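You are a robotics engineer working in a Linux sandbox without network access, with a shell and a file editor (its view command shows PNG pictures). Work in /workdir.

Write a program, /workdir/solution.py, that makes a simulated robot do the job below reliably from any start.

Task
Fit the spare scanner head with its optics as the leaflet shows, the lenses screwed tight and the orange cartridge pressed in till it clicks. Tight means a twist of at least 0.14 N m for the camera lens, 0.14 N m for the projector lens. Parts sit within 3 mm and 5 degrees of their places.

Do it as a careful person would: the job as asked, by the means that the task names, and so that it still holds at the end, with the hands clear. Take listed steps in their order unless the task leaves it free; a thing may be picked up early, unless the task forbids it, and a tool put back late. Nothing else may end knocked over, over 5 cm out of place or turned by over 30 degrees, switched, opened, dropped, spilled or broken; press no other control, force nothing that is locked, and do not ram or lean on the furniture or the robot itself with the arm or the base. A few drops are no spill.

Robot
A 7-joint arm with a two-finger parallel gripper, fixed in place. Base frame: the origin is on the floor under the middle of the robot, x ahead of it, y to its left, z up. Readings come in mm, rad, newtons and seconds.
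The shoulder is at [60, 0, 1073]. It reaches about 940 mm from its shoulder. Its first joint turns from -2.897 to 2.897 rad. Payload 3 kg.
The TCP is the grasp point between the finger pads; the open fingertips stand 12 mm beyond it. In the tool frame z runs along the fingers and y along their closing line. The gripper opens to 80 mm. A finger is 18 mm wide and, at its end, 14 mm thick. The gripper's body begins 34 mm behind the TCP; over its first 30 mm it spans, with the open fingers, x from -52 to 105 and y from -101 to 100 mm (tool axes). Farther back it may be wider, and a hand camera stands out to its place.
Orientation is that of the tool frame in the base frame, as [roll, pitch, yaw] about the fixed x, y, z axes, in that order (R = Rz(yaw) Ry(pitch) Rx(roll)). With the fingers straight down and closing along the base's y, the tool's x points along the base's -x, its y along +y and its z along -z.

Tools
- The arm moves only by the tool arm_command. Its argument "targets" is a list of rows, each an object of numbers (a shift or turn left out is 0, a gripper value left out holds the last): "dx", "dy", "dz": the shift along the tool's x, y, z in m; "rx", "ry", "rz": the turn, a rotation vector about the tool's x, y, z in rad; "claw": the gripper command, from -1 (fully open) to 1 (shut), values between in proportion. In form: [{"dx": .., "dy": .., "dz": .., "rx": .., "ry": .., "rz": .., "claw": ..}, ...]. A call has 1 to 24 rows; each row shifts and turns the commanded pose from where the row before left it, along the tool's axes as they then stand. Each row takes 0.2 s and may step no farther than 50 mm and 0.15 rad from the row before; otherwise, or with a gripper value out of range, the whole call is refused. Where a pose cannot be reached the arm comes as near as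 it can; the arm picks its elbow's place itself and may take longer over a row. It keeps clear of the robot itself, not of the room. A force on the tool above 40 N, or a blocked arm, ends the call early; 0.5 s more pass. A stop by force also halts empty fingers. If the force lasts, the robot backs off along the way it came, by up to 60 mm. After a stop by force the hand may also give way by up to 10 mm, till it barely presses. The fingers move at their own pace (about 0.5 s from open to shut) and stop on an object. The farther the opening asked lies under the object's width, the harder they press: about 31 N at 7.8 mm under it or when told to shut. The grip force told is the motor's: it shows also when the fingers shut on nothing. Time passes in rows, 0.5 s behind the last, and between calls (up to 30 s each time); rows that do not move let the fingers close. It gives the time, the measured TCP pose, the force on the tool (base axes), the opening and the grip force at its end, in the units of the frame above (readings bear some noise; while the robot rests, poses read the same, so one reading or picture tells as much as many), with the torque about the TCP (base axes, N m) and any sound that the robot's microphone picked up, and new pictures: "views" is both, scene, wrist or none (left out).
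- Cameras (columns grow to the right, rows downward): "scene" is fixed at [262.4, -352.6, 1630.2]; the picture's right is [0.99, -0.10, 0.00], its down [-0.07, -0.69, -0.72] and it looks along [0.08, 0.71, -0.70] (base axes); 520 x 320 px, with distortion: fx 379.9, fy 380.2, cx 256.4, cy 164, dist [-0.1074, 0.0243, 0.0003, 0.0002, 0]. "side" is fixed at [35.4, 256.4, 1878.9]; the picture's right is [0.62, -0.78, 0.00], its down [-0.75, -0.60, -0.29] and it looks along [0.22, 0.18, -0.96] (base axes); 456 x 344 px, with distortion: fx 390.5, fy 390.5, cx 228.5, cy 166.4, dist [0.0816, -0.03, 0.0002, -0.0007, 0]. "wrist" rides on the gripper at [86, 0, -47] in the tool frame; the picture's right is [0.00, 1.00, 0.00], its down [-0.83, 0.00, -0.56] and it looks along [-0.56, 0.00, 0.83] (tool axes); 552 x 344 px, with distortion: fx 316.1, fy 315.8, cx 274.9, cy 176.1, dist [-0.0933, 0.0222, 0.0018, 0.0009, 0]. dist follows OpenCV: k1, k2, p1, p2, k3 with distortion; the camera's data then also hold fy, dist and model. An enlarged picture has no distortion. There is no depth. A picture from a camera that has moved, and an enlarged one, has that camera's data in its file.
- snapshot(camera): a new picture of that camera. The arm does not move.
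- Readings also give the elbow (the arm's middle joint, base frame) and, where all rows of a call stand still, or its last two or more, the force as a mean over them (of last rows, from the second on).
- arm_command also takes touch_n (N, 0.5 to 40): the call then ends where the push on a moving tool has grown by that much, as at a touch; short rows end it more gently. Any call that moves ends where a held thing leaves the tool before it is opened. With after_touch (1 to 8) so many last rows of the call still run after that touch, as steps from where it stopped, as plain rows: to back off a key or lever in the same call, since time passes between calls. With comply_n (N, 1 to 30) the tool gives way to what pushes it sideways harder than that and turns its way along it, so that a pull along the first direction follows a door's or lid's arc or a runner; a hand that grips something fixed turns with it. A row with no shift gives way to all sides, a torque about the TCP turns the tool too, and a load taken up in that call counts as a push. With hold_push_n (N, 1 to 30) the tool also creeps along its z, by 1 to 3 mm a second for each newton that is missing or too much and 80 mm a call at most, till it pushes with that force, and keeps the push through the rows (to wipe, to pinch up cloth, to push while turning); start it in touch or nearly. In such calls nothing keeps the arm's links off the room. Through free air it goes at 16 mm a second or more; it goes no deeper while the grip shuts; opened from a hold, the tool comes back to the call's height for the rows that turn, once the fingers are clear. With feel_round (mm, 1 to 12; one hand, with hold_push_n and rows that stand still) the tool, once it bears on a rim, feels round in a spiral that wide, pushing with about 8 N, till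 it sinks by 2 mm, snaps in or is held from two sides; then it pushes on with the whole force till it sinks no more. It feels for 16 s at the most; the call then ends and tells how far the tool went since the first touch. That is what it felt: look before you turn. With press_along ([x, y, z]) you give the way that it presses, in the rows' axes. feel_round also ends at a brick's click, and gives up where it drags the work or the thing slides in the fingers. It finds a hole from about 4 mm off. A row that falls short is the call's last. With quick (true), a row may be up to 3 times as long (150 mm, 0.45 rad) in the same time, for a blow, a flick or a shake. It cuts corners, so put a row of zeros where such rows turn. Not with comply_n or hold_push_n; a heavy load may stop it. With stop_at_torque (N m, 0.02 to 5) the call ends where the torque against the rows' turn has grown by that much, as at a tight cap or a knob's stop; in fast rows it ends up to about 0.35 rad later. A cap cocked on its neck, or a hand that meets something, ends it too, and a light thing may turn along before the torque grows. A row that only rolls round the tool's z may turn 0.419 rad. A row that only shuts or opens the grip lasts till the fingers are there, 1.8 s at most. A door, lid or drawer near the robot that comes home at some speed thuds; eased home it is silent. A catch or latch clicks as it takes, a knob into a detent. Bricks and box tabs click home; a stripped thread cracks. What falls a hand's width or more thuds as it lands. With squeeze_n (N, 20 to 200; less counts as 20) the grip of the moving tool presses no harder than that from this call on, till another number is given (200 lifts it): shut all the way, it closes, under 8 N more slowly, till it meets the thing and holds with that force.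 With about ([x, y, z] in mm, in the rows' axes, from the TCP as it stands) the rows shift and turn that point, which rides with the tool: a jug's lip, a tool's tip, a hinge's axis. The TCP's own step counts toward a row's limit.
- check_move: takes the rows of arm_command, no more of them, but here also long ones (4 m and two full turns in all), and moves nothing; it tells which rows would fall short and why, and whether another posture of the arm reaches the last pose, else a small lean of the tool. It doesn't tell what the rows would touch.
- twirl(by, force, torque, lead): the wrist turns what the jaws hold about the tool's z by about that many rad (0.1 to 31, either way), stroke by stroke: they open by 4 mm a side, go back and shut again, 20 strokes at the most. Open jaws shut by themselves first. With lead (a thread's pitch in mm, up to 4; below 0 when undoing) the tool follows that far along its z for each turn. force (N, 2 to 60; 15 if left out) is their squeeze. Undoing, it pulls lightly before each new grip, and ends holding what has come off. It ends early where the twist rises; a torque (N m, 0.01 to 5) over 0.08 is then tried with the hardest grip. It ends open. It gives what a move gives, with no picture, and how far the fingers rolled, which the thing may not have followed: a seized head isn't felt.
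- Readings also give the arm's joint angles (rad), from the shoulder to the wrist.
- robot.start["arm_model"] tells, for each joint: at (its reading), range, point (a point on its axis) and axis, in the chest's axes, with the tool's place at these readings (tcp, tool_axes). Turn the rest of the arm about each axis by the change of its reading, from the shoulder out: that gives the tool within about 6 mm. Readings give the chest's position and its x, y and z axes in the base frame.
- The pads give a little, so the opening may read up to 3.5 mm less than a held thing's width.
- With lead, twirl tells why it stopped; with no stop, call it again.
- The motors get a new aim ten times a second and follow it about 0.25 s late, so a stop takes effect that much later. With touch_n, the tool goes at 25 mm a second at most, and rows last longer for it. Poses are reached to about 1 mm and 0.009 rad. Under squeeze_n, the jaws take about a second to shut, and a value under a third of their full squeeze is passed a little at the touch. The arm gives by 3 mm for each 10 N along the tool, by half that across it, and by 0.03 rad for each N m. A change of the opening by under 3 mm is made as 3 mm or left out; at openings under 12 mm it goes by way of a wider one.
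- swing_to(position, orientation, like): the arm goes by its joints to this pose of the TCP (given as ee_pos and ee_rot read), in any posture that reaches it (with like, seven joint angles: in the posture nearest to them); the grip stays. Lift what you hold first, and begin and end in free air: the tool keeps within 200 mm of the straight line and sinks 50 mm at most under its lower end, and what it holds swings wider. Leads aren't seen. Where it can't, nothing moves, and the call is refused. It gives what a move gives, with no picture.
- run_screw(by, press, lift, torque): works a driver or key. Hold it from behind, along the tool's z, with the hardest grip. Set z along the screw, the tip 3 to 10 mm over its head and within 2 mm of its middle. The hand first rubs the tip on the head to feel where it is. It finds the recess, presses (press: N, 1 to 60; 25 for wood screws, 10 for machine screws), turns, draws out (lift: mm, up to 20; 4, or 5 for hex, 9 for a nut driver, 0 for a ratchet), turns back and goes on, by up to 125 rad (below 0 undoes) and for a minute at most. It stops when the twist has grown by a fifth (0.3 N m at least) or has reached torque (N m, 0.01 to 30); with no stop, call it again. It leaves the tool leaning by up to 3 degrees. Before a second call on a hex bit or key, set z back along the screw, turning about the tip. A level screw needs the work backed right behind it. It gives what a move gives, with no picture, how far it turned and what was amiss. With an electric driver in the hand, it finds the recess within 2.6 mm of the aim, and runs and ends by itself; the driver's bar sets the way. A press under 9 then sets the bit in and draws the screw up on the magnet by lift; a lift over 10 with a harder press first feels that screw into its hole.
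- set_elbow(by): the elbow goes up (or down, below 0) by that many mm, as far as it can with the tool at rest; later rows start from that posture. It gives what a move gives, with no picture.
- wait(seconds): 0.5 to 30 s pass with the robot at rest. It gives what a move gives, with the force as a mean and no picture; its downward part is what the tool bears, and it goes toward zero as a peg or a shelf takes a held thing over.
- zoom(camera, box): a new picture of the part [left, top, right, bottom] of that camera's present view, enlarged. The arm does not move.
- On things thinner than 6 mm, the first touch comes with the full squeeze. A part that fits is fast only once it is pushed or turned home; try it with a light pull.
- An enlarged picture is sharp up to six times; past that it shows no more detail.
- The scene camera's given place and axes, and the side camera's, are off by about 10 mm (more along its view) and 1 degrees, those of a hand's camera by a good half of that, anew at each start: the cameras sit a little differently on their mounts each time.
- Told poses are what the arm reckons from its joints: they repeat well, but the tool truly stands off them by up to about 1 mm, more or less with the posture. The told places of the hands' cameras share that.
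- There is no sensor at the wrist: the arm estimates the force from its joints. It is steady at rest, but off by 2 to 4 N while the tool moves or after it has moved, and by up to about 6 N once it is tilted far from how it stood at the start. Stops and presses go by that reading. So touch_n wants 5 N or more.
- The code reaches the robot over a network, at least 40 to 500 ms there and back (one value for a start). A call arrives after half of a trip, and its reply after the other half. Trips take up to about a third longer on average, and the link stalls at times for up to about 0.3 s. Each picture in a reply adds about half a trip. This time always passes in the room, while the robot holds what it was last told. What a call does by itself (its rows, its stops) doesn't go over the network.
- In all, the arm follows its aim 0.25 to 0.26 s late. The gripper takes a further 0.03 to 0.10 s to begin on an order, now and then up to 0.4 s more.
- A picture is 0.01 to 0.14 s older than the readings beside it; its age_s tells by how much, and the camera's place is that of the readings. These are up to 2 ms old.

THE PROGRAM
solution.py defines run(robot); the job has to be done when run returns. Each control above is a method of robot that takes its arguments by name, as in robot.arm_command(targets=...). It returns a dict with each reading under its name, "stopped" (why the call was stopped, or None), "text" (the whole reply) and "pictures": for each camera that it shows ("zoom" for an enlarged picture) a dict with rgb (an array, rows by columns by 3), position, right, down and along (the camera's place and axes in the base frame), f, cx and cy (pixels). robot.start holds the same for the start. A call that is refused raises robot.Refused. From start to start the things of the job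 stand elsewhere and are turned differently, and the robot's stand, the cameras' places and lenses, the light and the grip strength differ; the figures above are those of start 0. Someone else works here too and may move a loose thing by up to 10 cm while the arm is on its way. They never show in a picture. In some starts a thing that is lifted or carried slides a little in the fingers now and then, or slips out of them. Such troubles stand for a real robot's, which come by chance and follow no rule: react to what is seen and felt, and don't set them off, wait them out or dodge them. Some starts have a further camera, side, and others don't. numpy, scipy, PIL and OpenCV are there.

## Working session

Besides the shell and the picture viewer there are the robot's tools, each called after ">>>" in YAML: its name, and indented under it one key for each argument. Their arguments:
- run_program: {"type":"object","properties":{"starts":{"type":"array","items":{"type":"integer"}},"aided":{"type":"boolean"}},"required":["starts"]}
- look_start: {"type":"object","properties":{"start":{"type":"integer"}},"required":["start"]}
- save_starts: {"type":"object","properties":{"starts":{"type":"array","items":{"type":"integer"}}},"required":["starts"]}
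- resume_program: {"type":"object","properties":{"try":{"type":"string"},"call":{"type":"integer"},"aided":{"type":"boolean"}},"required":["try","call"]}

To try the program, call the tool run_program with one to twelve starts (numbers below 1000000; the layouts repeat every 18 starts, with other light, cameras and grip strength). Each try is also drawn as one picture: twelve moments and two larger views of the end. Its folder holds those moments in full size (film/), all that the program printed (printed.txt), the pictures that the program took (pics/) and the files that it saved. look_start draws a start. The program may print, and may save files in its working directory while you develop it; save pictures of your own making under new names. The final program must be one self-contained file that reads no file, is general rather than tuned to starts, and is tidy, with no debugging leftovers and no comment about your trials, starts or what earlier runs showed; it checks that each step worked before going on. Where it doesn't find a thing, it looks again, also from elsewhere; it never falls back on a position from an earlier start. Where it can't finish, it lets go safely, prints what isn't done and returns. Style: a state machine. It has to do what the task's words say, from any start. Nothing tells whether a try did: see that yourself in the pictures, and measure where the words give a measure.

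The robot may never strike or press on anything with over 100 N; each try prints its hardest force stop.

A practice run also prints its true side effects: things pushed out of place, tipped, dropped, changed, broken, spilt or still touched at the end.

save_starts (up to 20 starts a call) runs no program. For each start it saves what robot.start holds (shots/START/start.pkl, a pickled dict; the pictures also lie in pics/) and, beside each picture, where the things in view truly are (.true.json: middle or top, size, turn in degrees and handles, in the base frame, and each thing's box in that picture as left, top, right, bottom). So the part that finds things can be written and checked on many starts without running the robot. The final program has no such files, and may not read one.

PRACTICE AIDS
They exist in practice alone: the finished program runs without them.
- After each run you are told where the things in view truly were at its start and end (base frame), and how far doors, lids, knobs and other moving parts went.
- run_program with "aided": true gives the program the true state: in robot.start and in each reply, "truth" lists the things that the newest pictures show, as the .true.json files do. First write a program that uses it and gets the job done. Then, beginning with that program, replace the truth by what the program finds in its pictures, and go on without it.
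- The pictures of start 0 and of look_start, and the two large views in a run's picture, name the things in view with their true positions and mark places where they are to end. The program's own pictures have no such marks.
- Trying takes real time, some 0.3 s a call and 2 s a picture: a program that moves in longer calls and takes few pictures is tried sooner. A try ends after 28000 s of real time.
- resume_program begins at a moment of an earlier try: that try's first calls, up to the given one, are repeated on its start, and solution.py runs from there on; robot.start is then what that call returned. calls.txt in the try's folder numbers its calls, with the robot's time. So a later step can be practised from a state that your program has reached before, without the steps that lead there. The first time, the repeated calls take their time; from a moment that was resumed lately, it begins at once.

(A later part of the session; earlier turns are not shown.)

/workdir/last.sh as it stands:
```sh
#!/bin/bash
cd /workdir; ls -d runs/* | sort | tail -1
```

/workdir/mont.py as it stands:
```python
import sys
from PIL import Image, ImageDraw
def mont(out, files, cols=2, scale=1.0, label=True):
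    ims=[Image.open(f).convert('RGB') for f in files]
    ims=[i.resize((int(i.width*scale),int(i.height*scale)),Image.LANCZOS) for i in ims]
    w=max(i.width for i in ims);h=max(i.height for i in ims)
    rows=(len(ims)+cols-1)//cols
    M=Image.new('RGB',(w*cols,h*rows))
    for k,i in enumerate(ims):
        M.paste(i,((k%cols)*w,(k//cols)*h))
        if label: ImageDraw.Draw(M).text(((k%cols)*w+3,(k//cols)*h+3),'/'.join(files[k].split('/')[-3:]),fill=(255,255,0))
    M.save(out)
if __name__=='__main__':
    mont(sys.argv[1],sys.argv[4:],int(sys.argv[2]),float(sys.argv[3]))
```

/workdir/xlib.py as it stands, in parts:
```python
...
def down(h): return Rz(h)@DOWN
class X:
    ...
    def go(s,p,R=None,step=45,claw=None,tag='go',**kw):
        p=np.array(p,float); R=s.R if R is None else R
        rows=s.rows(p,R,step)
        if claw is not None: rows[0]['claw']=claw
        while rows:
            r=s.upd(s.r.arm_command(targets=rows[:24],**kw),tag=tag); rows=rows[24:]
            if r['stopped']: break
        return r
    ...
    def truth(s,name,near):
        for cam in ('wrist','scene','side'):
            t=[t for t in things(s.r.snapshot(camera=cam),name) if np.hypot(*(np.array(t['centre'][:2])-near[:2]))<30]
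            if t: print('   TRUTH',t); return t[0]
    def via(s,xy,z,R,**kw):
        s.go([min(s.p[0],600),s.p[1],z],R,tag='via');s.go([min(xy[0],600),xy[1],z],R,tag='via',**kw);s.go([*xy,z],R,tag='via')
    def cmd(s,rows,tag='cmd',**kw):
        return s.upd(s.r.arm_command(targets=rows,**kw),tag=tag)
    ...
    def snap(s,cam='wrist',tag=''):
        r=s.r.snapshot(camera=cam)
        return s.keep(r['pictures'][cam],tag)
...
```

```bash
cd /workdir; R=$(./last.sh); grep -v "^go\|^via" $R/printed.txt | cut -c1-230 ; tail -22 $R/calls.txt | tr '\n' ';'
```

```text
shut t 7.4 p [628.9, 176.2, 761.9] rot [3.138, 0.002, 2.367] F [-0.3, -0.5, 0.4] T [0.0, 0.03, 0.09] w 23.9 43.2 q7 1.145 
ins t 15.3 p [600.1, 78.8, 816.3] rot [3.135, 0.004, -3.14] F [-0.7, 0.4, 0.9] T [-0.02, 0.16, 0.01] w 23.9 43.0 q7 0.244 stopped in row 7: the force on the tool changed by as much as was asked; the commanded pos
open t 16.2 p [600.1, 78.9, 816.2] rot [-3.14, 0.005, -3.14] F [-0.1, -0.5, -0.2] T [0.05, 0.06, 0.0] w 35.9 0.0 q7 0.257 
   TRUTH [{'name': 'blue filter', 'centre': [600.0, 80.0, 804.0], 'size': [25.0, 25.0, 18.0], 'yaw': 79.0, 'tilt': 0, 'foot_top_z': [795.0, 813.0]}]
shut t 22.9 p [577.2, 289.7, 762.0] rot [-3.142, 0.0, 3.142] F [-0.1, 0.8, 0.6] T [0.01, 0.09, 0.04] w 23.9 42.8 q7 0.675 
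ins t 30.0 p [599.7, -10.7, 823.4] rot [-3.142, 0.0, 3.14] F [-1.5, -0.1, 0.1] T [0.03, -0.16, -0.08] w 24.0 43.1 q7 0.066 stopped in row 5: the force on the tool changed by as much as was asked; the commanded pos
open t 31.0 p [599.7, -10.7, 823.2] rot [-3.142, 0.0, 3.14] F [-1.7, -0.3, 0.3] T [0.03, -0.18, -0.12] w 36.0 0.0 q7 0.066 
   TRUTH [{'name': 'blue filter', 'centre': [600.0, -10.0, 804.0], 'size': [25.0, 25.0, 18.0], 'yaw': -14.0, 'tilt': 0, 'foot_top_z': [795.0, 813.0]}]
shut t 39.7 p [707.8, 388.4, 762.1] rot [3.14, 0.003, 3.141] F [-0.7, -0.4, -1.3] T [0.17, -0.12, 0.11] w 24.0 43.0 q7 0.634 
ins t 49.5 p [600.3, -100.8, 816.8] rot [3.142, 0.002, -3.142] F [-0.3, 0.6, 1.8] T [0.04, 0.06, 0.04] w 24.0 43.0 q7 -0.113 stopped in row 7: the force on the tool changed by as much as was asked; the commanded pos
open t 51.3 p [599.3, -101.7, 816.9] rot [3.142, 0.002, -3.142] F [0.7, 1.1, -0.9] T [0.02, 0.08, 0.03] w 36.0 0.0 q7 -0.115 
   TRUTH [{'name': 'blue filter', 'centre': [600.0, -100.0, 804.0], 'size': [25.0, 25.0, 18.0], 'yaw': -46.0, 'tilt': 0, 'foot_top_z': [795.0, 813.0]}]
shut t 58.7 p [534.0, 227.8, 783.2] rot [-3.142, 0.006, -3.142] F [0.7, 0.7, 1.7] T [0.09, 0.1, 0.04] w 37.0 43.0 q7 0.642 
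ins t 64.3 p [600.3, 79.1, 841.6] rot [-3.141, -0.002, -3.142] F [0.0, -1.0, -0.3] T [0.15, 0.06, 0.14] w 37.0 42.9 q7 0.257 stopped in row 8: the force on the tool changed by as much as was asked; the commanded pos
   TRUTH [{'name': 'camera lens', 'centre': [600.0, 80.0, 823.0], 'size': [46.0, 46.0, 50.0], 'yaw': 79.0, 'tilt': 0, 'foot_top_z': [798.0, 848.0]}]
turn t 66.1 p [600.4, 79.2, 841.5] rot [3.142, -0.004, 1.944] F [0.4, 1.2, 0.7] T [0.04, 0.06, 0.16] w 37.0 42.8 q7 1.339 
   total 1.197185307179586
back t 70.1 p [600.6, 80.0, 841.7] rot [3.138, 0.0, -1.937] F [1.8, 0.1, 0.9] T [0.17, -0.13, 0.07] w 37.0 43.1 q7 -0.836 
turn t 73.0 p [600.7, 78.9, 841.8] rot [3.136, 0.0, 1.944] F [2.8, -1.0, -0.1] T [0.04, -0.09, 0.01] w 37.0 43.2 q7 1.335 
   total 3.599370614359172
back t 76.4 p [600.4, 79.6, 841.6] rot [-3.138, -0.002, -1.936] F [1.2, 0.7, -1.6] T [0.01, 0.08, -0.04] w 37.2 43.0 q7 -0.834 
turn t 80.6 p [600.5, 78.8, 841.5] rot [-3.141, 0.0, 1.944] F [0.4, -3.1, -0.8] T [0.08, 0.16, 0.04] w 37.1 43.1 q7 1.335 
   total 6.002555921538758
back t 84.1 p [600.5, 79.9, 841.7] rot [-3.14, -0.002, -1.936] F [0.2, 0.3, -0.1] T [0.04, 0.04, 0.12] w 37.2 42.9 q7 -0.833 
turn t 87.1 p [600.5, 78.7, 841.3] rot [3.14, -0.002, 1.939] F [-1.0, -2.4, -0.3] T [0.06, -0.02, 0.02] w 37.2 43.2 q7 1.337 
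   total 8.410741228718344
back t 90.5 p [600.2, 79.6, 841.6] rot [-3.142, 0.002, -1.932] F [0.2, 0.2, -0.7] T [0.01, 0.13, -0.03] w 37.3 42.8 q7 -0.841 
turn t 95.7 p [600.3, 79.3, 841.3] rot [3.138, 0.002, 2.075] F [-0.6, -0.7, -0.8] T [0.1, 0.0, -0.01] w 37.3 42.9 q7 1.216 stopped in row 12: the torque grew by the amount asked; the commanded pose is now the meas
   total 10.68692653589793
   TRUTH [{'name': 'camera lens', 'centre': [600.0, 80.0, 822.0], 'size': [46.0, 46.0, 50.0], 'yaw': -172.0, 'tilt': 0, 'foot_top_z': [797.0, 847.0]}]
more t 96.8 p [600.3, 79.3, 841.3] rot [3.138, 0.002, 2.058] F [-0.6, -1.0, -0.1] T [0.18, 0.02, 0.01] w 37.3 43.2 q7 1.232 
more t 97.7 p [600.3, 79.3, 841.3] rot [3.138, 0.002, 2.035] F [-0.8, -0.9, -0.7] T [0.11, 0.0, 0.02] w 37.3 42.8 q7 1.253 
more t 98.7 p [600.3, 79.3, 841.3] rot [3.138, 0.002, 2.019] F [-0.6, -0.5, -0.7] T [0.08, -0.01, -0.03] w 37.3 43.6 q7 1.269 
more t 99.7 p [600.3, 79.3, 841.3] rot [3.138, 0.001, 1.997] F [-0.4, -0.8, 0.2] T [0.15, -0.03, -0.01] w 37.3 42.7 q7 1.29 
more t 100.6 p [600.3, 79.3, 841.3] rot [3.138, 0.002, 1.979] F [-0.2, -0.8, -0.4] T [0.12, 0.01, 0.01] w 37.3 43.1 q7 1.304 
more t 101.6 p [600.2, 79.3, 841.3] rot [3.138, 0.002, 1.957] F [0.0, -1.2, -0.2] T [0.21, 0.01, 0.01] w 37.3 42.9 q7 1.325 
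more t 102.6 p [600.2, 79.3, 841.3] rot [3.138, 0.002, 1.939] F [0.6, -1.3, -0.3] T [0.27, 0.1, 0.01] w 37.3 43.2 q7 1.34 
more t 103.5 p [600.2, 79.3, 841.3] rot [3.138, 0.002, 1.916] F [0.3, -1.5, -0.5] T [0.26, 0.07, -0.01] w 37.3 42.9 q7 1.361 
more t 104.5 p [600.2, 79.2, 841.3] rot [3.138, 0.002, 1.899] F [1.1, -1.4, -0.6] T [0.26, 0.16, 0.05] w 37.3 43.2 q7 1.377 
more t 105.5 p [600.2, 79.3, 841.3] rot [3.138, 0.002, 1.876] F [0.7, -1.9, -0.7] T [0.31, 0.2, 0.1] w 37.3 43.7 q7 1.398 
more t 106.5 p [600.2, 79.3, 841.3] rot [3.138, 0.002, 1.859] F [0.6, -1.6, -1.0] T [0.29, 0.18, 0.05] w 37.3 43.2 q7 1.414 
more t 107.4 p [600.2, 79.3, 841.3] rot [3.138, 0.002, 1.836] F [0.0, -0.9, -0.6] T [0.2, 0.18, 0.08] w 37.3 42.7 q7 1.435 
more t 108.6 p [600.2, 79.3, 841.3] rot [3.138, 0.002, 1.813] F [-0.1, -1.1, -0.5] T [0.22, 0.15, 0.02] w 37.3 43.1 q7 1.456 
more t 109.5 p [600.2, 79.3, 841.3] rot [3.138, 0.002, 1.796] F [-0.2, -1.2, -0.7] T [0.24, 0.12, 0.08] w 37.3 42.7 q7 1.47 
   TRUTH [{'name': 'camera lens', 'centre': [600.0, 80.0, 822.0], 'size': [46.0, 46.0, 50.0], 'yaw': 172.0, 'tilt': 0, 'foot_top_z': [797.0, 847.0]}]
64 76.4 s arm_command;65 80.6 s arm_command;66 84.1 s arm_command;67 87.1 s arm_command;68 90.5 s arm_command;69 95.7 s arm_command;70 95.8 s snapshot;71 96.8 s arm_command;72 97.7 s arm_command;73 98.7 s arm_command;74 99.7 s arm_command;75 100.6 s arm_command;76 101.6 s arm_command;77 102.6 s arm_command;78 103.5 s arm_command;79 104.5 s arm_command;80 105.5 s arm_command;81 106.5 s arm_command;82 107.4 s arm_command;83 108.6 s arm_command;84 109.5 s arm_command;85 109.6 s snapshot;
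```

```bash
cd /workdir; cat > e6.py <<'EOF'
def run(robot):
    x=X(robot); D=down(0); m=np.array([600.,79])
    tot=10.69
    for k in range(16):
        x.cmd([dict(claw=-.25),{}]+[dict(rz=-.4)]*6+[{},dict(claw=1),{}],tag='back')
        y0=x.last['ee_rot'][2]
        r=x.cmd([dict(rz=.1)]*24,tag='turn',stop_at_torque=.35)
        tot+=(y0-x.last['ee_rot'][2])%(2*np.pi); print('   total',tot)
        if r['stopped']: break
    x.truth('camera',m)
    for k in range(12):
        x.cmd([dict(rz=.015),{}],tag='more')
    x.truth('camera',m)
    for k in range(12):
        x.cmd([dict(rz=.04),{}],tag='more')
    x.truth('camera',m)
EOF
cat xlib.py e6.py > solution.py
```

```text
(no output)
```

>>> resume_program:
  try: "008_start1"
  call: 69
  aided: true

```text
start 1: the program ran to its end; ended at 155 s after 35 calls; force stops 0; side effects: so lens0 is still touched; picture: runs/009_start1/film.png
truly, at the start (base frame, mm): blue filter middle [629.0, 176.0, 749.0], turned 34.0 degrees; lens hood middle [727.0, -311.0, 754.0], turned 127.0 degrees; blue filter middle [708.0, 389.0, 749.0], turned -46.0 degrees; lens hood middle [541.0, -243.0, 754.0], turned 92.0 degrees; blue filter middle [578.0, 290.0, 749.0], turned -18.0 degrees; lens hood middle [579.0, -353.0, 754.0], turned 24.0 degrees; yellow lens guard middle [479.0, 17.0, 752.0], turned 90.0 degrees; camera lens middle [534.0, 228.0, 765.0], turned 80.0 degrees; projector lens middle [424.0, 220.0, 765.0], turned -84.0 degrees; camera lens middle [703.0, 279.0, 765.0], turned 122.0 degrees; drying cartridge middle [462.0, -186.0, 751.0], turned 135.0 degrees; leaflet middle [741.0, -35.0, 958.0], turned -90.0 degrees; spare scanner head middle [600.0, -35.0, 773.0], turned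 -90.0 degrees
truly, at the end (base frame, mm): blue filter middle [600.0, 80.0, 804.0], turned 79.0 degrees; lens hood middle [727.0, -311.0, 754.0], turned 127.0 degrees; blue filter middle [600.0, -100.0, 804.0], turned -46.0 degrees; lens hood middle [541.0, -243.0, 754.0], turned 92.0 degrees; blue filter middle [600.0, -10.0, 804.0], turned -14.0 degrees; lens hood middle [579.0, -353.0, 754.0], turned 24.0 degrees; yellow lens guard middle [479.0, 17.0, 752.0], turned 90.0 degrees; camera lens middle [600.0, 80.0, 820.0], turned 80.0 degrees; projector lens middle [424.0, 220.0, 765.0], turned -84.0 degrees; camera lens middle [703.0, 279.0, 765.0], turned 122.0 degrees; drying cartridge middle [462.0, -186.0, 751.0], turned 135.0 degrees; spare scanner head middle [600.0, -35.0, 773.0], turned -90.0 degrees; leaflet middle [741.0, -35.0, 958.0], turned -90.0 degrees
0.1] T [0.05, -0.05, 0.33] w 36.9 42.9 q7 -0.091 
more t 139.1 p [600.1, 79.3, 841.2] rot [-3.14, 0.002, -2.777] F [-0.2, -1.6, -0.1] T [0.04, -0.05, 0.6] w 36.9 42.5 q7 -0.091 
more t 140.1 p [600.2, 79.3, 841.2] rot [-3.14, 0.002, -2.785] F [-0.4, -1.0, 0.0] T [0.02, -0.15, 0.86] w 36.9 42.9 q7 -0.082 
more t 141.0 p [600.3, 79.3, 841.2] rot [-3.14, 0.002, -2.803] F [-0.4, -1.2, 0.3] T [0.02, -0.14, 0.81] w 37.0 42.6 q7 -0.066 
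more t 142.0 p [600.3, 79.4, 841.2] rot [-3.139, 0.002, -2.819] F [-1.2, -1.3, 1.6] T [0.08, -0.16, 0.83] w 37.1 43.1 q7 -0.052 
more t 143.0 p [600.6, 79.4, 841.2] rot [3.142, 0.002, -2.84] F [0.7, -1.3, 1.9] T [0.11, -0.04, 0.64] w 37.2 42.9 q7 -0.035 
   TRUTH [{'name': 'camera lens', 'centre': [600.0, 80.0, 820.0], 'size': [46.0, 46.0, 50.0], 'yaw': 80.0, 'tilt': 0, 'foot_top_z': [795.0, 845.0]}]
more t 144.1 p [600.3, 79.3, 841.2] rot [3.142, 0.002, -2.878] F [0.9, -1.7, 1.7] T [0.2, 0.05, 0.57] w 37.3 43.4 q7 0.0 
more t 145.0 p [600.4, 79.4, 841.2] rot [-3.142, 0.001, -2.918] F [-0.5, -2.8, 0.3] T [0.23, -0.04, 0.64] w 37.3 43.1 q7 0.037 
more t 146.0 p [600.4, 79.3, 841.2] rot [-3.142, 0.002, -2.964] F [0.8, -1.8, -1.6] T [0.2, 0.18, 0.5] w 37.3 43.0 q7 0.079 
more t 146.9 p [600.4, 79.3, 841.2] rot [-3.142, 0.002, -3.007] F [-1.7, -1.7, -1.7] T [0.2, -0.02, 0.41] w 37.2 43.2 q7 0.117 
more t 147.9 p [600.4, 79.4, 841.2] rot [-3.141, 0.002, -3.056] F [-0.6, -1.8, -1.3] T [0.26, -0.1, 0.14] w 37.1 42.8 q7 0.162 
more t 148.9 p [600.5, 79.3, 841.2] rot [-3.142, 0.002, -3.093] F [0.3, -0.9, -1.2] T [0.07, -0.01, 0.25] w 36.9 42.3 q7 0.195 
more t 149.8 p [600.5, 79.3, 841.2] rot [-3.141, 0.002, -3.122] F [0.4, -1.1, -1.8] T [0.09, -0.09, 0.63] w 36.9 42.8 q7 0.222 
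more t 150.8 p [600.5, 79.3, 841.2] rot [3.141, 0.002, 3.126] F [0.3, -1.2, -1.7] T [0.14, 0.03, 0.9] w 36.9 43.7 q7 0.253 
more t 151.8 p [600.6, 79.3, 841.2] rot [-3.141, 0.002, 3.093] F [0.6, -0.9, -1.0] T [0.04, 0.0, 1.0] w 37.0 43.7 q7 0.283 
more t 152.8 p [600.9, 79.3, 841.2] rot [3.141, 0.003, 3.046] F [0.1, -1.7, 0.0] T [0.14, -0.06, 0.75] w 37.2 42.5 q7 0.326 
more t 153.7 p [600.0, 79.4, 841.3] rot [-3.141, 0.003, 2.998] F [-1.3, -1.2, 0.1] T [0.24, -0.1, 0.56] w 37.3 42.8 q7 0.368 
more t 154.7 p [600.1, 79.5, 841.3] rot [-3.142, 0.004, 2.962] F [-0.2, -0.6, -0.5] T [0.08, 0.01, 0.46] w 37.3 42.5 q7 0.403 
   TRUTH [{'name': 'camera lens', 'centre': [600.0, 80.0, 820.0], 'size': [46.0, 46.0, 50.0], 'yaw': 80.0, 'tilt': 0, 'foot_top_z': [795.0, 845.0]}]
```

```bash
cd /workdir; R=$(./last.sh); grep -v "^go\|^via" $R/printed.txt | cut -c1-230 | head -36;  head -3 $R/calls.txt | tr '\n' ';'; tail -32 $R/calls.txt | head -8 | tr '\n' ';'
```

```text
back t 99.1 p [600.1, 79.2, 841.6] rot [-3.14, 0.002, -1.806] F [1.1, -0.7, 0.3] T [0.13, 0.15, -0.06] w 37.4 43.0 q7 -0.974 
turn t 105.3 p [600.1, 79.5, 841.4] rot [3.142, 0.002, 2.074] F [-0.1, -0.4, -0.2] T [0.2, 0.14, 0.13] w 37.4 43.1 q7 1.204 
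   total 13.093185307179585
back t 108.9 p [600.0, 79.0, 841.5] rot [-3.136, 0.0, -1.808] F [-0.3, -0.5, 0.7] T [0.3, 0.11, 0.02] w 37.3 42.8 q7 -0.969 
turn t 114.2 p [600.0, 79.7, 841.2] rot [-3.14, 0.003, 2.075] F [0.9, 2.1, 1.6] T [-0.04, 0.19, 0.02] w 37.3 43.0 q7 1.206 
   total 15.493370614359172
back t 118.3 p [600.0, 78.8, 841.4] rot [3.142, 0.003, -1.805] F [-1.9, -0.5, 0.0] T [0.13, -0.09, 0.03] w 37.1 42.9 q7 -0.974 
turn t 123.7 p [600.0, 79.8, 841.0] rot [3.14, 0.003, 2.075] F [-1.6, 3.9, -0.7] T [0.13, 0.01, 0.1] w 37.1 43.2 q7 1.206 
   total 17.89655592153876
back t 127.8 p [600.2, 79.1, 841.3] rot [-3.138, 0.002, -1.805] F [0.6, 0.7, 0.8] T [0.06, 0.33, -0.09] w 36.9 43.2 q7 -0.967 
turn t 131.0 p [600.1, 79.3, 841.2] rot [-3.138, 0.002, -2.686] F [0.0, 0.1, 0.8] T [0.14, 0.02, -0.11] w 36.9 42.7 q7 -0.171 stopped in row 10: the torque grew by the amount asked; the commanded pose is now the meas
   total 18.77755592153876
   TRUTH [{'name': 'camera lens', 'centre': [600.0, 80.0, 820.0], 'size': [46.0, 46.0, 50.0], 'yaw': 85.0, 'tilt': 0, 'foot_top_z': [795.0, 845.0]}]
more t 132.1 p [600.1, 79.3, 841.2] rot [-3.138, 0.002, -2.688] F [0.2, -0.7, 0.8] T [0.13, 0.01, 0.33] w 36.9 42.8 q7 -0.169 
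more t 133.1 p [600.1, 79.3, 841.2] rot [-3.138, 0.002, -2.698] F [-0.2, -1.0, 0.2] T [0.17, 0.04, 0.32] w 36.9 43.1 q7 -0.161 
more t 134.0 p [600.1, 79.3, 841.2] rot [-3.14, 0.002, -2.716] F [-0.3, -1.0, 0.8] T [0.1, 0.07, 0.33] w 36.9 43.0 q7 -0.145 
more t 135.0 p [600.1, 79.3, 841.2] rot [-3.14, 0.002, -2.735] F [0.1, -1.6, 0.3] T [0.16, 0.1, 0.39] w 36.9 42.6 q7 -0.127 
more t 136.0 p [600.1, 79.3, 841.2] rot [-3.14, 0.002, -2.746] F [-0.6, -1.8, -0.2] T [0.14, -0.06, 0.38] w 36.9 43.3 q7 -0.119 
more t 136.9 p [600.1, 79.3, 841.2] rot [-3.14, 0.002, -2.761] F [-0.2, -1.2, -0.4] T [0.09, 0.03, 0.33] w 36.9 42.4 q7 -0.105 
more t 137.9 p [600.1, 79.3, 841.2] rot [-3.14, 0.002, -2.777] F [-0.3, -1.2, -0.1] T [0.05, -0.05, 0.33] w 36.9 42.9 q7 -0.091 
more t 139.1 p [600.1, 79.3, 841.2] rot [-3.14, 0.002, -2.777] F [-0.2, -1.6, -0.1] T [0.04, -0.05, 0.6] w 36.9 42.5 q7 -0.091 
more t 140.1 p [600.2, 79.3, 841.2] rot [-3.14, 0.002, -2.785] F [-0.4, -1.0, 0.0] T [0.02, -0.15, 0.86] w 36.9 42.9 q7 -0.082 
more t 141.0 p [600.3, 79.3, 841.2] rot [-3.14, 0.002, -2.803] F [-0.4, -1.2, 0.3] T [0.02, -0.14, 0.81] w 37.0 42.6 q7 -0.066 
more t 142.0 p [600.3, 79.4, 841.2] rot [-3.139, 0.002, -2.819] F [-1.2, -1.3, 1.6] T [0.08, -0.16, 0.83] w 37.1 43.1 q7 -0.052 
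more t 143.0 p [600.6, 79.4, 841.2] rot [3.142, 0.002, -2.84] F [0.7, -1.3, 1.9] T [0.11, -0.04, 0.64] w 37.2 42.9 q7 -0.035 
   TRUTH [{'name': 'camera lens', 'centre': [600.0, 80.0, 820.0], 'size': [46.0, 46.0, 50.0], 'yaw': 80.0, 'tilt': 0, 'foot_top_z': [795.0, 845.0]}]
more t 144.1 p [600.3, 79.3, 841.2] rot [3.142, 0.002, -2.878] F [0.9, -1.7, 1.7] T [0.2, 0.05, 0.57] w 37.3 43.4 q7 0.0 
more t 145.0 p [600.4, 79.4, 841.2] rot [-3.142, 0.001, -2.918] F [-0.5, -2.8, 0.3] T [0.23, -0.04, 0.64] w 37.3 43.1 q7 0.037 
more t 146.0 p [600.4, 79.3, 841.2] rot [-3.142, 0.002, -2.964] F [0.8, -1.8, -1.6] T [0.2, 0.18, 0.5] w 37.3 43.0 q7 0.079 
more t 146.9 p [600.4, 79.3, 841.2] rot [-3.142, 0.002, -3.007] F [-1.7, -1.7, -1.7] T [0.2, -0.02, 0.41] w 37.2 43.2 q7 0.117 
more t 147.9 p [600.4, 79.4, 841.2] rot [-3.141, 0.002, -3.056] F [-0.6, -1.8, -1.3] T [0.26, -0.1, 0.14] w 37.1 42.8 q7 0.162 
more t 148.9 p [600.5, 79.3, 841.2] rot [-3.142, 0.002, -3.093] F [0.3, -0.9, -1.2] T [0.07, -0.01, 0.25] w 36.9 42.3 q7 0.195 
more t 149.8 p [600.5, 79.3, 841.2] rot [-3.141, 0.002, -3.122] F [0.4, -1.1, -1.8] T [0.09, -0.09, 0.63] w 36.9 42.8 q7 0.222 
more t 150.8 p [600.5, 79.3, 841.2] rot [3.141, 0.002, 3.126] F [0.3, -1.2, -1.7] T [0.14, 0.03, 0.9] w 36.9 43.7 q7 0.253 
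more t 151.8 p [600.6, 79.3, 841.2] rot [-3.141, 0.002, 3.093] F [0.6, -0.9, -1.0] T [0.04, 0.0, 1.0] w 37.0 43.7 q7 0.283 
more t 152.8 p [600.9, 79.3, 841.2] rot [3.141, 0.003, 3.046] F [0.1, -1.7, 0.0] T [0.14, -0.06, 0.75] w 37.2 42.5 q7 0.326 
1 1.9 s arm_command;2 3.2 s arm_command;3 4.0 s arm_command;73 114.2 s arm_command;74 118.3 s arm_command;75 123.7 s arm_command;76 127.8 s arm_command;77 131.0 s arm_command;78 131.1 s snapshot;79 132.1 s arm_command;80 133.1 s arm_command;
```

```bash
cd /workdir; cat > e7.py <<'EOF'
def run(robot):
    x=X(robot); D=down(0); M=[np.array([600.,79-90*k]) for k in range(3)]
    x.cmd([dict(claw=-.5)]); x.go([*M[0],885],D)
    for f,m in zip([[424,220],[703,279]],M[1:]):
        x.via(f,885,D,claw=-.5)
        x.go([*f,800],D);x.go([*f,783],D,step=10)
        x.cmd([dict(claw=1)],tag='shut')
        x.go([*f,900],D); x.via(m,900,down(1.2))
        x.go([*m,858],down(1.2)); x.snap(tag='over')
        x.go([*m,830],step=3,touch_n=8,tag='ins')
        x.cmd([dict(rz=.4)]*6,tag='turn')
        for k in range(6):
            x.cmd([dict(claw=-.2)]+[dict(rz=-.4)]*6+[{},dict(claw=1)]+[dict(rz=.4)]*6,tag='turn')
        x.cmd([dict(claw=-.2)]+[dict(rz=-.4)]*6+[{},dict(claw=1)],tag='back')
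        x.cmd([dict(rz=.1)]*24,tag='last',stop_at_torque=.45)
        x.cmd([dict(rz=.02)]*6+[{},{}],tag='more')
        x.truth('lens',m)
        x.cmd([dict(claw=-.5)]); x.go([*m,885],D)
    G=down(-np.pi/2)
    x.via([479,17+45],885,G,claw=.2)
    x.go([479,62,790],G);x.go([479,62,767],G,step=10); x.snap(tag='pre')
    x.cmd([dict(claw=1)],tag='shut'); x.snap(tag='held')
    x.go([479,62,885],G); x.go([600,34,885],G); x.go([600,34,860],G,step=10); x.snap(tag='over')
    x.go([600,34,818],G,step=3,touch_n=8,tag='ins'); x.snap(tag='in'); x.snap('side')
    x.cmd([dict(claw=.2)],tag='open'); x.go([600,34,900],G); x.truth('guard',M[1])
    for f,m,yaw in zip([[541,-243],[579,-353],[727,-311]],M,[0.8,0,-.8]):
        x.via(f,900,down(yaw),claw=-1)
        x.go([*f,790]); x.go([*f,766],down(yaw),step=10,tag='down'); x.snap(tag='pre')
        x.cmd([dict(claw=1)],tag='shut'); x.snap(tag='held')
        x.go([*f,900]); x.via(m,900,D); x.go([*m,878],D); x.snap(tag='over')
        x.go([*m,845],D,step=3,touch_n=8,tag='ins');x.snap(tag='in')
        x.cmd([dict(claw=-.8)],tag='open'); x.go([*m,900],D); x.truth('hood',m)
EOF
cat xlib.py e7.py > solution.py
```

```text
(no output)
```

>>> resume_program:
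  try: "009_start1"
  call: 87
  aided: true

```text
start 1: the program ran to its end; ended at 346 s after 131 calls; force stops 4, the hardest at 40 N; side effects: none; picture: runs/010_start1/film.png
truly, at the start (base frame, mm): blue filter middle [629.0, 176.0, 749.0], turned 34.0 degrees; lens hood middle [727.0, -311.0, 754.0], turned 127.0 degrees; blue filter middle [708.0, 389.0, 749.0], turned -46.0 degrees; lens hood middle [541.0, -243.0, 754.0], turned 92.0 degrees; blue filter middle [578.0, 290.0, 749.0], turned -18.0 degrees; lens hood middle [579.0, -353.0, 754.0], turned 24.0 degrees; yellow lens guard middle [479.0, 17.0, 752.0], turned 90.0 degrees; camera lens middle [534.0, 228.0, 765.0], turned 80.0 degrees; projector lens middle [424.0, 220.0, 765.0], turned -84.0 degrees; camera lens middle [703.0, 279.0, 765.0], turned 122.0 degrees; drying cartridge middle [462.0, -186.0, 751.0], turned 135.0 degrees; leaflet middle [741.0, -35.0, 958.0], turned -90.0 degrees; spare scanner head middle [600.0, -35.0, 773.0], turned -90.0 degrees
truly, at the end (base frame, mm): lens hood middle [727.0, -311.0, 754.0], turned 127.0 degrees; lens hood middle [600.0, 80.0, 839.0], turned 45.0 degrees; lens hood middle [600.0, -10.0, 839.0], turned 24.0 degrees; yellow lens guard middle [600.0, -10.0, 807.0], turned 90.0 degrees; camera lens middle [600.0, 80.0, 820.0], turned 80.0 degrees; projector lens middle [600.0, -10.0, 820.0], turned -16.0 degrees; camera lens middle [600.0, -100.0, 820.0], turned -168.0 degrees; drying cartridge middle [462.0, -186.0, 751.0], turned 135.0 degrees; spare scanner head middle [600.0, -35.0, 773.0], turned -90.0 degrees; leaflet middle [725.0, -7.0, 958.0], turned -96.0 degrees
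.2 0.0 q7 -0.054 
go t 324.0 p [599.6, -11.0, 900.4] rot [3.14, 0.0, 3.141] F [-0.1, 2.1, -1.4] T [-0.15, -0.08, 0.02] w 72.2 0.2 q7 -0.044 
   TRUTH [{'name': 'lens hood', 'centre': [600.0, -10.0, 839.0], 'size': [54.0, 54.0, 28.0], 'yaw': 24.0, 'tilt': 0, 'foot_top_z': [825.0, 853.0]}]
via t 325.9 p [599.7, -10.9, 899.6] rot [-3.138, 0.003, 2.344] F [2.0, 0.3, -0.1] T [0.11, 0.27, 0.12] w 72.2 0.1 q7 0.738 
via t 327.9 p [600.9, -311.0, 900.1] rot [-3.14, 0.0, 2.348] F [-1.0, 0.6, 0.4] T [0.17, -0.03, -0.02] w 80.0 0.0 q7 0.161 
via t 328.9 p [645.3, -311.2, 899.8] rot [-3.136, 0.002, 2.348] F [-0.3, 1.0, -0.1] T [0.07, -0.02, 0.09] w 80.0 0.1 q7 0.195 stopped in row 3: the force on the tool passed its limit at 40 N (the readings are from af
go t 330.5 p [718.0, -311.3, 800.7] rot [-3.136, -0.005, 2.358] F [-1.2, 0.6, -1.3] T [0.06, -0.02, 0.12] w 80.0 0.0 q7 0.23 stopped in row 4: the force on the tool passed its limit at 40 N (the readings are from af
down t 331.6 p [719.1, -313.9, 791.9] rot [3.135, 0.0, 2.361] F [-1.8, 0.5, -0.8] T [0.04, -0.21, 0.16] w 80.0 0.1 q7 0.216 stopped in row 3: the force on the tool passed its limit at 40 N (the readings are from af
shut t 332.8 p [718.8, -314.0, 793.0] rot [3.136, 0.002, 2.361] F [-1.9, -0.7, -0.7] T [0.13, -0.1, 0.15] w 0.0 33.4 q7 0.216 
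go t 334.3 p [720.3, -314.0, 880.5] rot [3.126, 0.012, 2.374] F [0.7, 0.3, -0.6] T [0.09, 0.12, 0.09] w 0.0 0.1 q7 0.213 stopped in row 3: the force on the tool passed its limit at 40 N (the readings are from af
via t 336.2 p [600.0, -312.4, 900.1] rot [-3.138, -0.009, 3.133] F [0.4, -2.1, -0.7] T [0.43, 0.15, 0.05] w 0.0 0.1 q7 -0.559 
via t 338.5 p [599.3, -102.1, 900.1] rot [3.136, -0.003, -3.14] F [-0.7, 1.9, -1.3] T [-0.03, -0.03, 0.02] w 0.0 0.1 q7 -0.209 
via t 340.1 p [599.9, -99.7, 900.0] rot [-3.138, -0.001, -3.14] F [-0.9, 1.1, -1.4] T [-0.04, -0.11, -0.03] w 0.0 0.1 q7 -0.194 
go t 340.8 p [600.7, -101.2, 878.7] rot [-3.14, 0.0, -3.14] F [-0.2, 0.3, -1.4] T [0.09, 0.01, -0.01] w 0.0 0.0 q7 -0.197 
ins t 343.4 p [599.3, -101.3, 858.4] rot [-3.142, -0.002, 3.141] F [-1.5, 0.8, 1.7] T [0.1, -0.12, 0.1] w 0.0 0.0 q7 -0.202 stopped in row 10: the force on the tool changed by as much as was asked; the commanded po
open t 344.7 p [599.3, -101.2, 858.3] rot [3.141, -0.002, 3.133] F [-0.5, 0.7, -0.3] T [0.08, -0.1, 0.04] w 72.2 0.2 q7 -0.195 
go t 345.5 p [599.5, -101.1, 899.7] rot [3.142, -0.002, -3.141] F [0.2, -0.3, -2.3] T [0.2, 0.01, 0.05] w 72.2 0.1 q7 -0.197
```

```bash
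cd /workdir; R=$(./last.sh); grep -v "^go\|^via" $R/printed.txt | cut -c1-190 ; grep "stopped" $R/printed.txt | grep "^go\|^via"; tail -1 $R/calls.txt; ls $R/pics/*.png | xargs -n1 basename | tr '\n' ' '
```

```text
cmd t 141.0 p [600.1, 79.3, 841.4] rot [-3.14, 0.002, -2.812] F [-1.0, -0.5, 0.3] T [0.01, -0.2, -0.04] w 60.0 0.0 q7 -0.058 
shut t 149.1 p [423.5, 219.9, 782.8] rot [-3.14, 0.007, -3.14] F [0.3, 0.0, 0.1] T [0.05, 0.16, 0.05] w 37.4 42.8 q7 0.794 
ins t 160.0 p [599.3, -12.2, 841.5] rot [3.138, 0.002, -1.944] F [-1.8, -2.7, -2.4] T [-0.06, -0.17, 0.09] w 37.4 42.9 q7 -1.185 stopped in row 8: the force on the tool changed by as much as
turn t 161.8 p [599.4, -8.9, 841.1] rot [3.138, -0.003, 1.943] F [-1.3, 3.9, -3.8] T [0.03, -0.36, -0.06] w 37.4 42.6 q7 1.011 
turn t 166.2 p [599.5, -9.7, 841.5] rot [3.135, -0.005, 1.932] F [-2.2, 5.1, 1.2] T [-0.06, -0.4, 0.05] w 37.4 42.7 q7 1.009 
turn t 170.4 p [600.0, -11.0, 841.3] rot [3.131, -0.004, 1.936] F [2.5, 2.2, 0.4] T [0.16, -0.24, -0.01] w 37.5 42.7 q7 1.018 
turn t 174.8 p [599.9, -10.0, 841.2] rot [3.136, -0.005, 1.934] F [2.7, 3.4, 0.1] T [0.14, -0.12, 0.15] w 37.4 42.9 q7 1.016 
turn t 179.6 p [599.9, -10.2, 841.4] rot [3.136, -0.004, 1.934] F [2.0, 3.5, -0.1] T [0.07, -0.2, -0.02] w 37.2 42.8 q7 1.012 
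turn t 184.4 p [599.9, -10.2, 841.4] rot [3.138, -0.005, 1.934] F [2.2, 4.4, 0.5] T [0.05, -0.08, -0.02] w 37.0 42.8 q7 1.025 
turn t 189.2 p [599.7, -9.7, 841.1] rot [3.136, -0.005, 1.937] F [0.3, 2.4, 0.3] T [0.31, -0.14, -0.01] w 36.9 43.3 q7 1.031 
back t 192.2 p [599.8, -11.1, 841.7] rot [3.134, -0.002, -1.942] F [-0.1, -1.0, -0.3] T [0.15, 0.01, 0.01] w 36.9 43.1 q7 -1.154 
last t 197.3 p [599.7, -10.4, 841.3] rot [-3.142, -0.003, 2.29] F [0.2, 2.3, 0.7] T [-0.1, -0.04, -0.21] w 36.9 43.1 q7 0.721 stopped in row 21: the torque grew by the amount asked; the comm
more t 199.5 p [599.5, -10.0, 841.3] rot [3.141, -0.005, 2.206] F [-0.7, -0.3, 1.0] T [0.1, 0.07, 0.92] w 37.1 43.2 q7 0.796 
   TRUTH [{'name': 'projector lens', 'centre': [600.0, -10.0, 820.0], 'size': [46.0, 46.0, 50.0], 'yaw': -16.0, 'tilt': 0, 'foot_top_z': [795.0, 845.0]}]
cmd t 200.6 p [599.5, -10.0, 841.4] rot [3.14, -0.006, 2.175] F [-0.3, -0.7, 0.3] T [0.24, -0.05, -0.03] w 60.1 0.1 q7 0.824 
shut t 210.1 p [702.8, 278.9, 783.4] rot [-3.138, 0.002, -3.14] F [0.4, -0.5, 0.7] T [0.14, 0.22, 0.12] w 37.0 42.5 q7 0.429 
ins t 220.0 p [600.0, -101.0, 841.4] rot [-3.142, -0.005, -1.936] F [0.9, 0.7, 1.0] T [0.06, 0.22, 0.15] w 37.0 43.0 q7 -1.342 stopped in row 7: the force on the tool changed by as much as w
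turn t 221.8 p [599.9, -100.1, 841.2] rot [3.14, -0.003, 1.946] F [-3.0, 1.9, -1.6] T [0.32, 0.05, 0.21] w 37.0 42.6 q7 0.836 
turn t 226.1 p [600.3, -100.9, 841.3] rot [3.14, -0.001, 1.948] F [1.0, 0.7, 0.4] T [-0.05, 0.2, 0.04] w 37.2 42.9 q7 0.845 
turn t 231.0 p [600.2, -100.6, 841.1] rot [3.136, 0.0, 1.949] F [1.0, -0.9, -0.9] T [0.34, 0.11, 0.03] w 37.4 42.9 q7 0.833 
turn t 235.4 p [599.9, -100.7, 842.2] rot [3.136, 0.002, 1.944] F [2.0, 0.3, -3.0] T [0.3, 0.15, 0.02] w 37.3 42.8 q7 0.848 
turn t 239.9 p [599.9, -100.6, 842.2] rot [3.138, 0.002, 1.944] F [-0.7, -1.1, 0.6] T [0.3, -0.12, 0.1] w 37.3 42.8 q7 0.841 
turn t 245.0 p [599.9, -100.6, 842.5] rot [3.142, 0.002, 1.942] F [-2.8, -0.2, 1.5] T [0.16, 0.3, 0.03] w 37.3 42.4 q7 0.853 
turn t 249.8 p [600.0, -100.6, 841.3] rot [3.141, 0.0, 1.944] F [-4.1, 0.9, 0.9] T [-0.02, -0.1, 0.09] w 37.2 42.7 q7 0.859 
back t 253.5 p [600.0, -100.4, 841.6] rot [-3.141, -0.002, -1.937] F [-0.5, 0.9, -2.2] T [0.07, 0.11, 0.11] w 37.1 42.6 q7 -1.319 
last t 258.5 p [600.0, -100.7, 841.4] rot [3.141, 0.0, 2.278] F [-0.5, 1.1, 0.4] T [0.11, 0.07, -0.24] w 37.2 43.3 q7 0.562 stopped in row 22: the torque grew by the amount asked; the comman
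more t 260.6 p [600.0, -100.6, 841.4] rot [3.14, 0.002, 2.18] F [-0.7, 0.7, -0.4] T [0.13, -0.03, 0.43] w 37.3 43.6 q7 0.653 
   TRUTH [{'name': 'camera lens', 'centre': [600.0, -100.0, 820.0], 'size': [46.0, 46.0, 50.0], 'yaw': -168.0, 'tilt': 0, 'foot_top_z': [795.0, 845.0]}]
cmd t 261.7 p [600.0, -100.6, 841.4] rot [3.141, 0.002, 2.162] F [-0.5, 0.8, -0.5] T [0.19, -0.03, -0.07] w 60.3 0.0 q7 0.668 
shut t 272.6 p [477.9, 62.3, 767.3] rot [3.131, -0.004, 1.571] F [-4.6, -0.2, 3.6] T [0.41, -0.47, 0.21] w 11.6 42.4 q7 1.548 
ins t 280.1 p [599.9, 34.8, 822.6] rot [3.142, 0.0, 1.571] F [-1.2, 0.3, -0.2] T [0.05, -0.04, 0.19] w 11.6 42.7 q7 1.503 stopped in row 15: the force on the tool changed by as much as was a
open t 281.3 p [599.9, 34.9, 822.7] rot [3.142, -0.001, 1.571] F [-0.5, 0.1, -1.0] T [-0.1, 0.01, 0.15] w 32.5 0.1 q7 1.503 
   TRUTH [{'name': 'yellow lens guard', 'centre': [600.0, -10.0, 807.0], 'size': [239.0, 59.0, 24.0], 'yaw': 90.0, 'tilt': 0, 'foot_top_z': [795.0, 819.0]}]
down t 291.6 p [540.7, -243.1, 765.7] rot [-3.14, 0.002, -2.335] F [-0.3, -1.5, -0.2] T [0.3, 0.07, 0.07] w 80.0 0.1 q7 -1.365 
shut t 293.1 p [540.6, -243.0, 765.7] rot [-3.14, 0.002, -2.337] F [-0.3, -1.6, -0.2] T [0.31, 0.08, 0.07] w 52.0 42.7 q7 -1.365 
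ins t 302.9 p [600.0, 79.4, 851.2] rot [-3.142, -0.003, 3.14] F [-2.2, 0.9, 0.1] T [0.04, -0.18, 0.1] w 52.0 42.9 q7 0.127 stopped in row 12: the force on the tool changed by as much as was 
open t 303.9 p [600.0, 79.4, 851.2] rot [-3.142, -0.003, 3.138] F [-1.9, 0.9, -0.4] T [0.05, -0.16, 0.1] w 72.0 0.1 q7 0.127 
   TRUTH [{'name': 'lens hood', 'centre': [600.0, 80.0, 839.0], 'size': [54.0, 54.0, 28.0], 'yaw': 45.0, 'tilt': 0, 'foot_top_z': [825.0, 853.0]}]
down t 311.5 p [578.5, -353.0, 765.7] rot [-3.139, 0.005, 3.135] F [-1.7, 0.1, -1.8] T [0.06, -0.06, 0.17] w 80.0 0.0 q7 -0.737 
shut t 313.1 p [578.5, -353.0, 765.8] rot [-3.139, 0.005, 3.135] F [-1.5, 0.0, -1.8] T [0.07, -0.06, 0.18] w 52.2 43.0 q7 -0.737 
ins t 322.0 p [600.4, -11.0, 851.3] rot [3.14, 0.0, 3.141] F [0.3, -0.7, 0.8] T [0.25, 0.07, 0.13] w 52.2 42.8 q7 -0.054 stopped in row 12: the force on the tool changed by as much as was as
open t 323.1 p [600.4, -11.0, 851.2] rot [3.14, 0.0, 3.141] F [0.7, -0.6, 0.0] T [0.27, 0.07, 0.15] w 72.2 0.0 q7 -0.054 
   TRUTH [{'name': 'lens hood', 'centre': [600.0, -10.0, 839.0], 'size': [54.0, 54.0, 28.0], 'yaw': 24.0, 'tilt': 0, 'foot_top_z': [825.0, 853.0]}]
down t 331.6 p [719.1, -313.9, 791.9] rot [3.135, 0.0, 2.361] F [-1.8, 0.5, -0.8] T [0.04, -0.21, 0.16] w 80.0 0.1 q7 0.216 stopped in row 3: the force on the tool passed its limit at 40 N (
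shut t 332.8 p [718.8, -314.0, 793.0] rot [3.136, 0.002, 2.361] F [-1.9, -0.7, -0.7] T [0.13, -0.1, 0.15] w 0.0 33.4 q7 0.216 
ins t 343.4 p [599.3, -101.3, 858.4] rot [-3.142, -0.002, 3.141] F [-1.5, 0.8, 1.7] T [0.1, -0.12, 0.1] w 0.0 0.0 q7 -0.202 stopped in row 10: the force on the tool changed by as much as was
open t 344.7 p [599.3, -101.2, 858.3] rot [3.141, -0.002, 3.133] F [-0.5, 0.7, -0.3] T [0.08, -0.1, 0.04] w 72.2 0.2 q7 -0.195 
via t 328.9 p [645.3, -311.2, 899.8] rot [-3.136, 0.002, 2.348] F [-0.3, 1.0, -0.1] T [0.07, -0.02, 0.09] w 80.0 0.1 q7 0.195 stopped in row 3: the force on the tool passed its limit at 40 N (the readings are from af
go t 330.5 p [718.0, -311.3, 800.7] rot [-3.136, -0.005, 2.358] F [-1.2, 0.6, -1.3] T [0.06, -0.02, 0.12] w 80.0 0.0 q7 0.23 stopped in row 4: the force on the tool passed its limit at 40 N (the readings are from af
go t 334.3 p [720.3, -314.0, 880.5] rot [3.126, 0.012, 2.374] F [0.7, 0.3, -0.6] T [0.09, 0.12, 0.09] w 0.0 0.1 q7 0.213 stopped in row 3: the force on the tool passed its limit at 40 N (the readings are from af
218 345.7 s snapshot
127_wrist.png 143_wrist.png 158_wrist.png 173_wrist.png 182_wrist.png 184_wrist.png 188_wrist.png 191_wrist.png 192_side.png 195_wrist.png 201_wrist.png 203_wrist.png 210_wrist.png 212_wrist.png 215_wrist.png 221_wrist.png 224_wrist.png 230_wrist.png 232_wrist.png 235_wrist.png 242_wrist.png 244_wrist.png 250_wrist.png 252_wrist.png 255_wrist.png 256_scene.png 257_side.png 
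```

```bash
cd /workdir; R=runs/010_start1/pics; python3 mont.py v/a.png 3 1.0 $R/143_wrist.png $R/182_wrist.png $R/184_wrist.png $R/188_wrist.png $R/191_wrist.png $R/195_wrist.png $R/201_wrist.png $R/210_wrist.png $R/212_wrist.png $R/215_wrist.png $R/235_wrist.png $R/255_wrist.png
```

```text
(no output)
```

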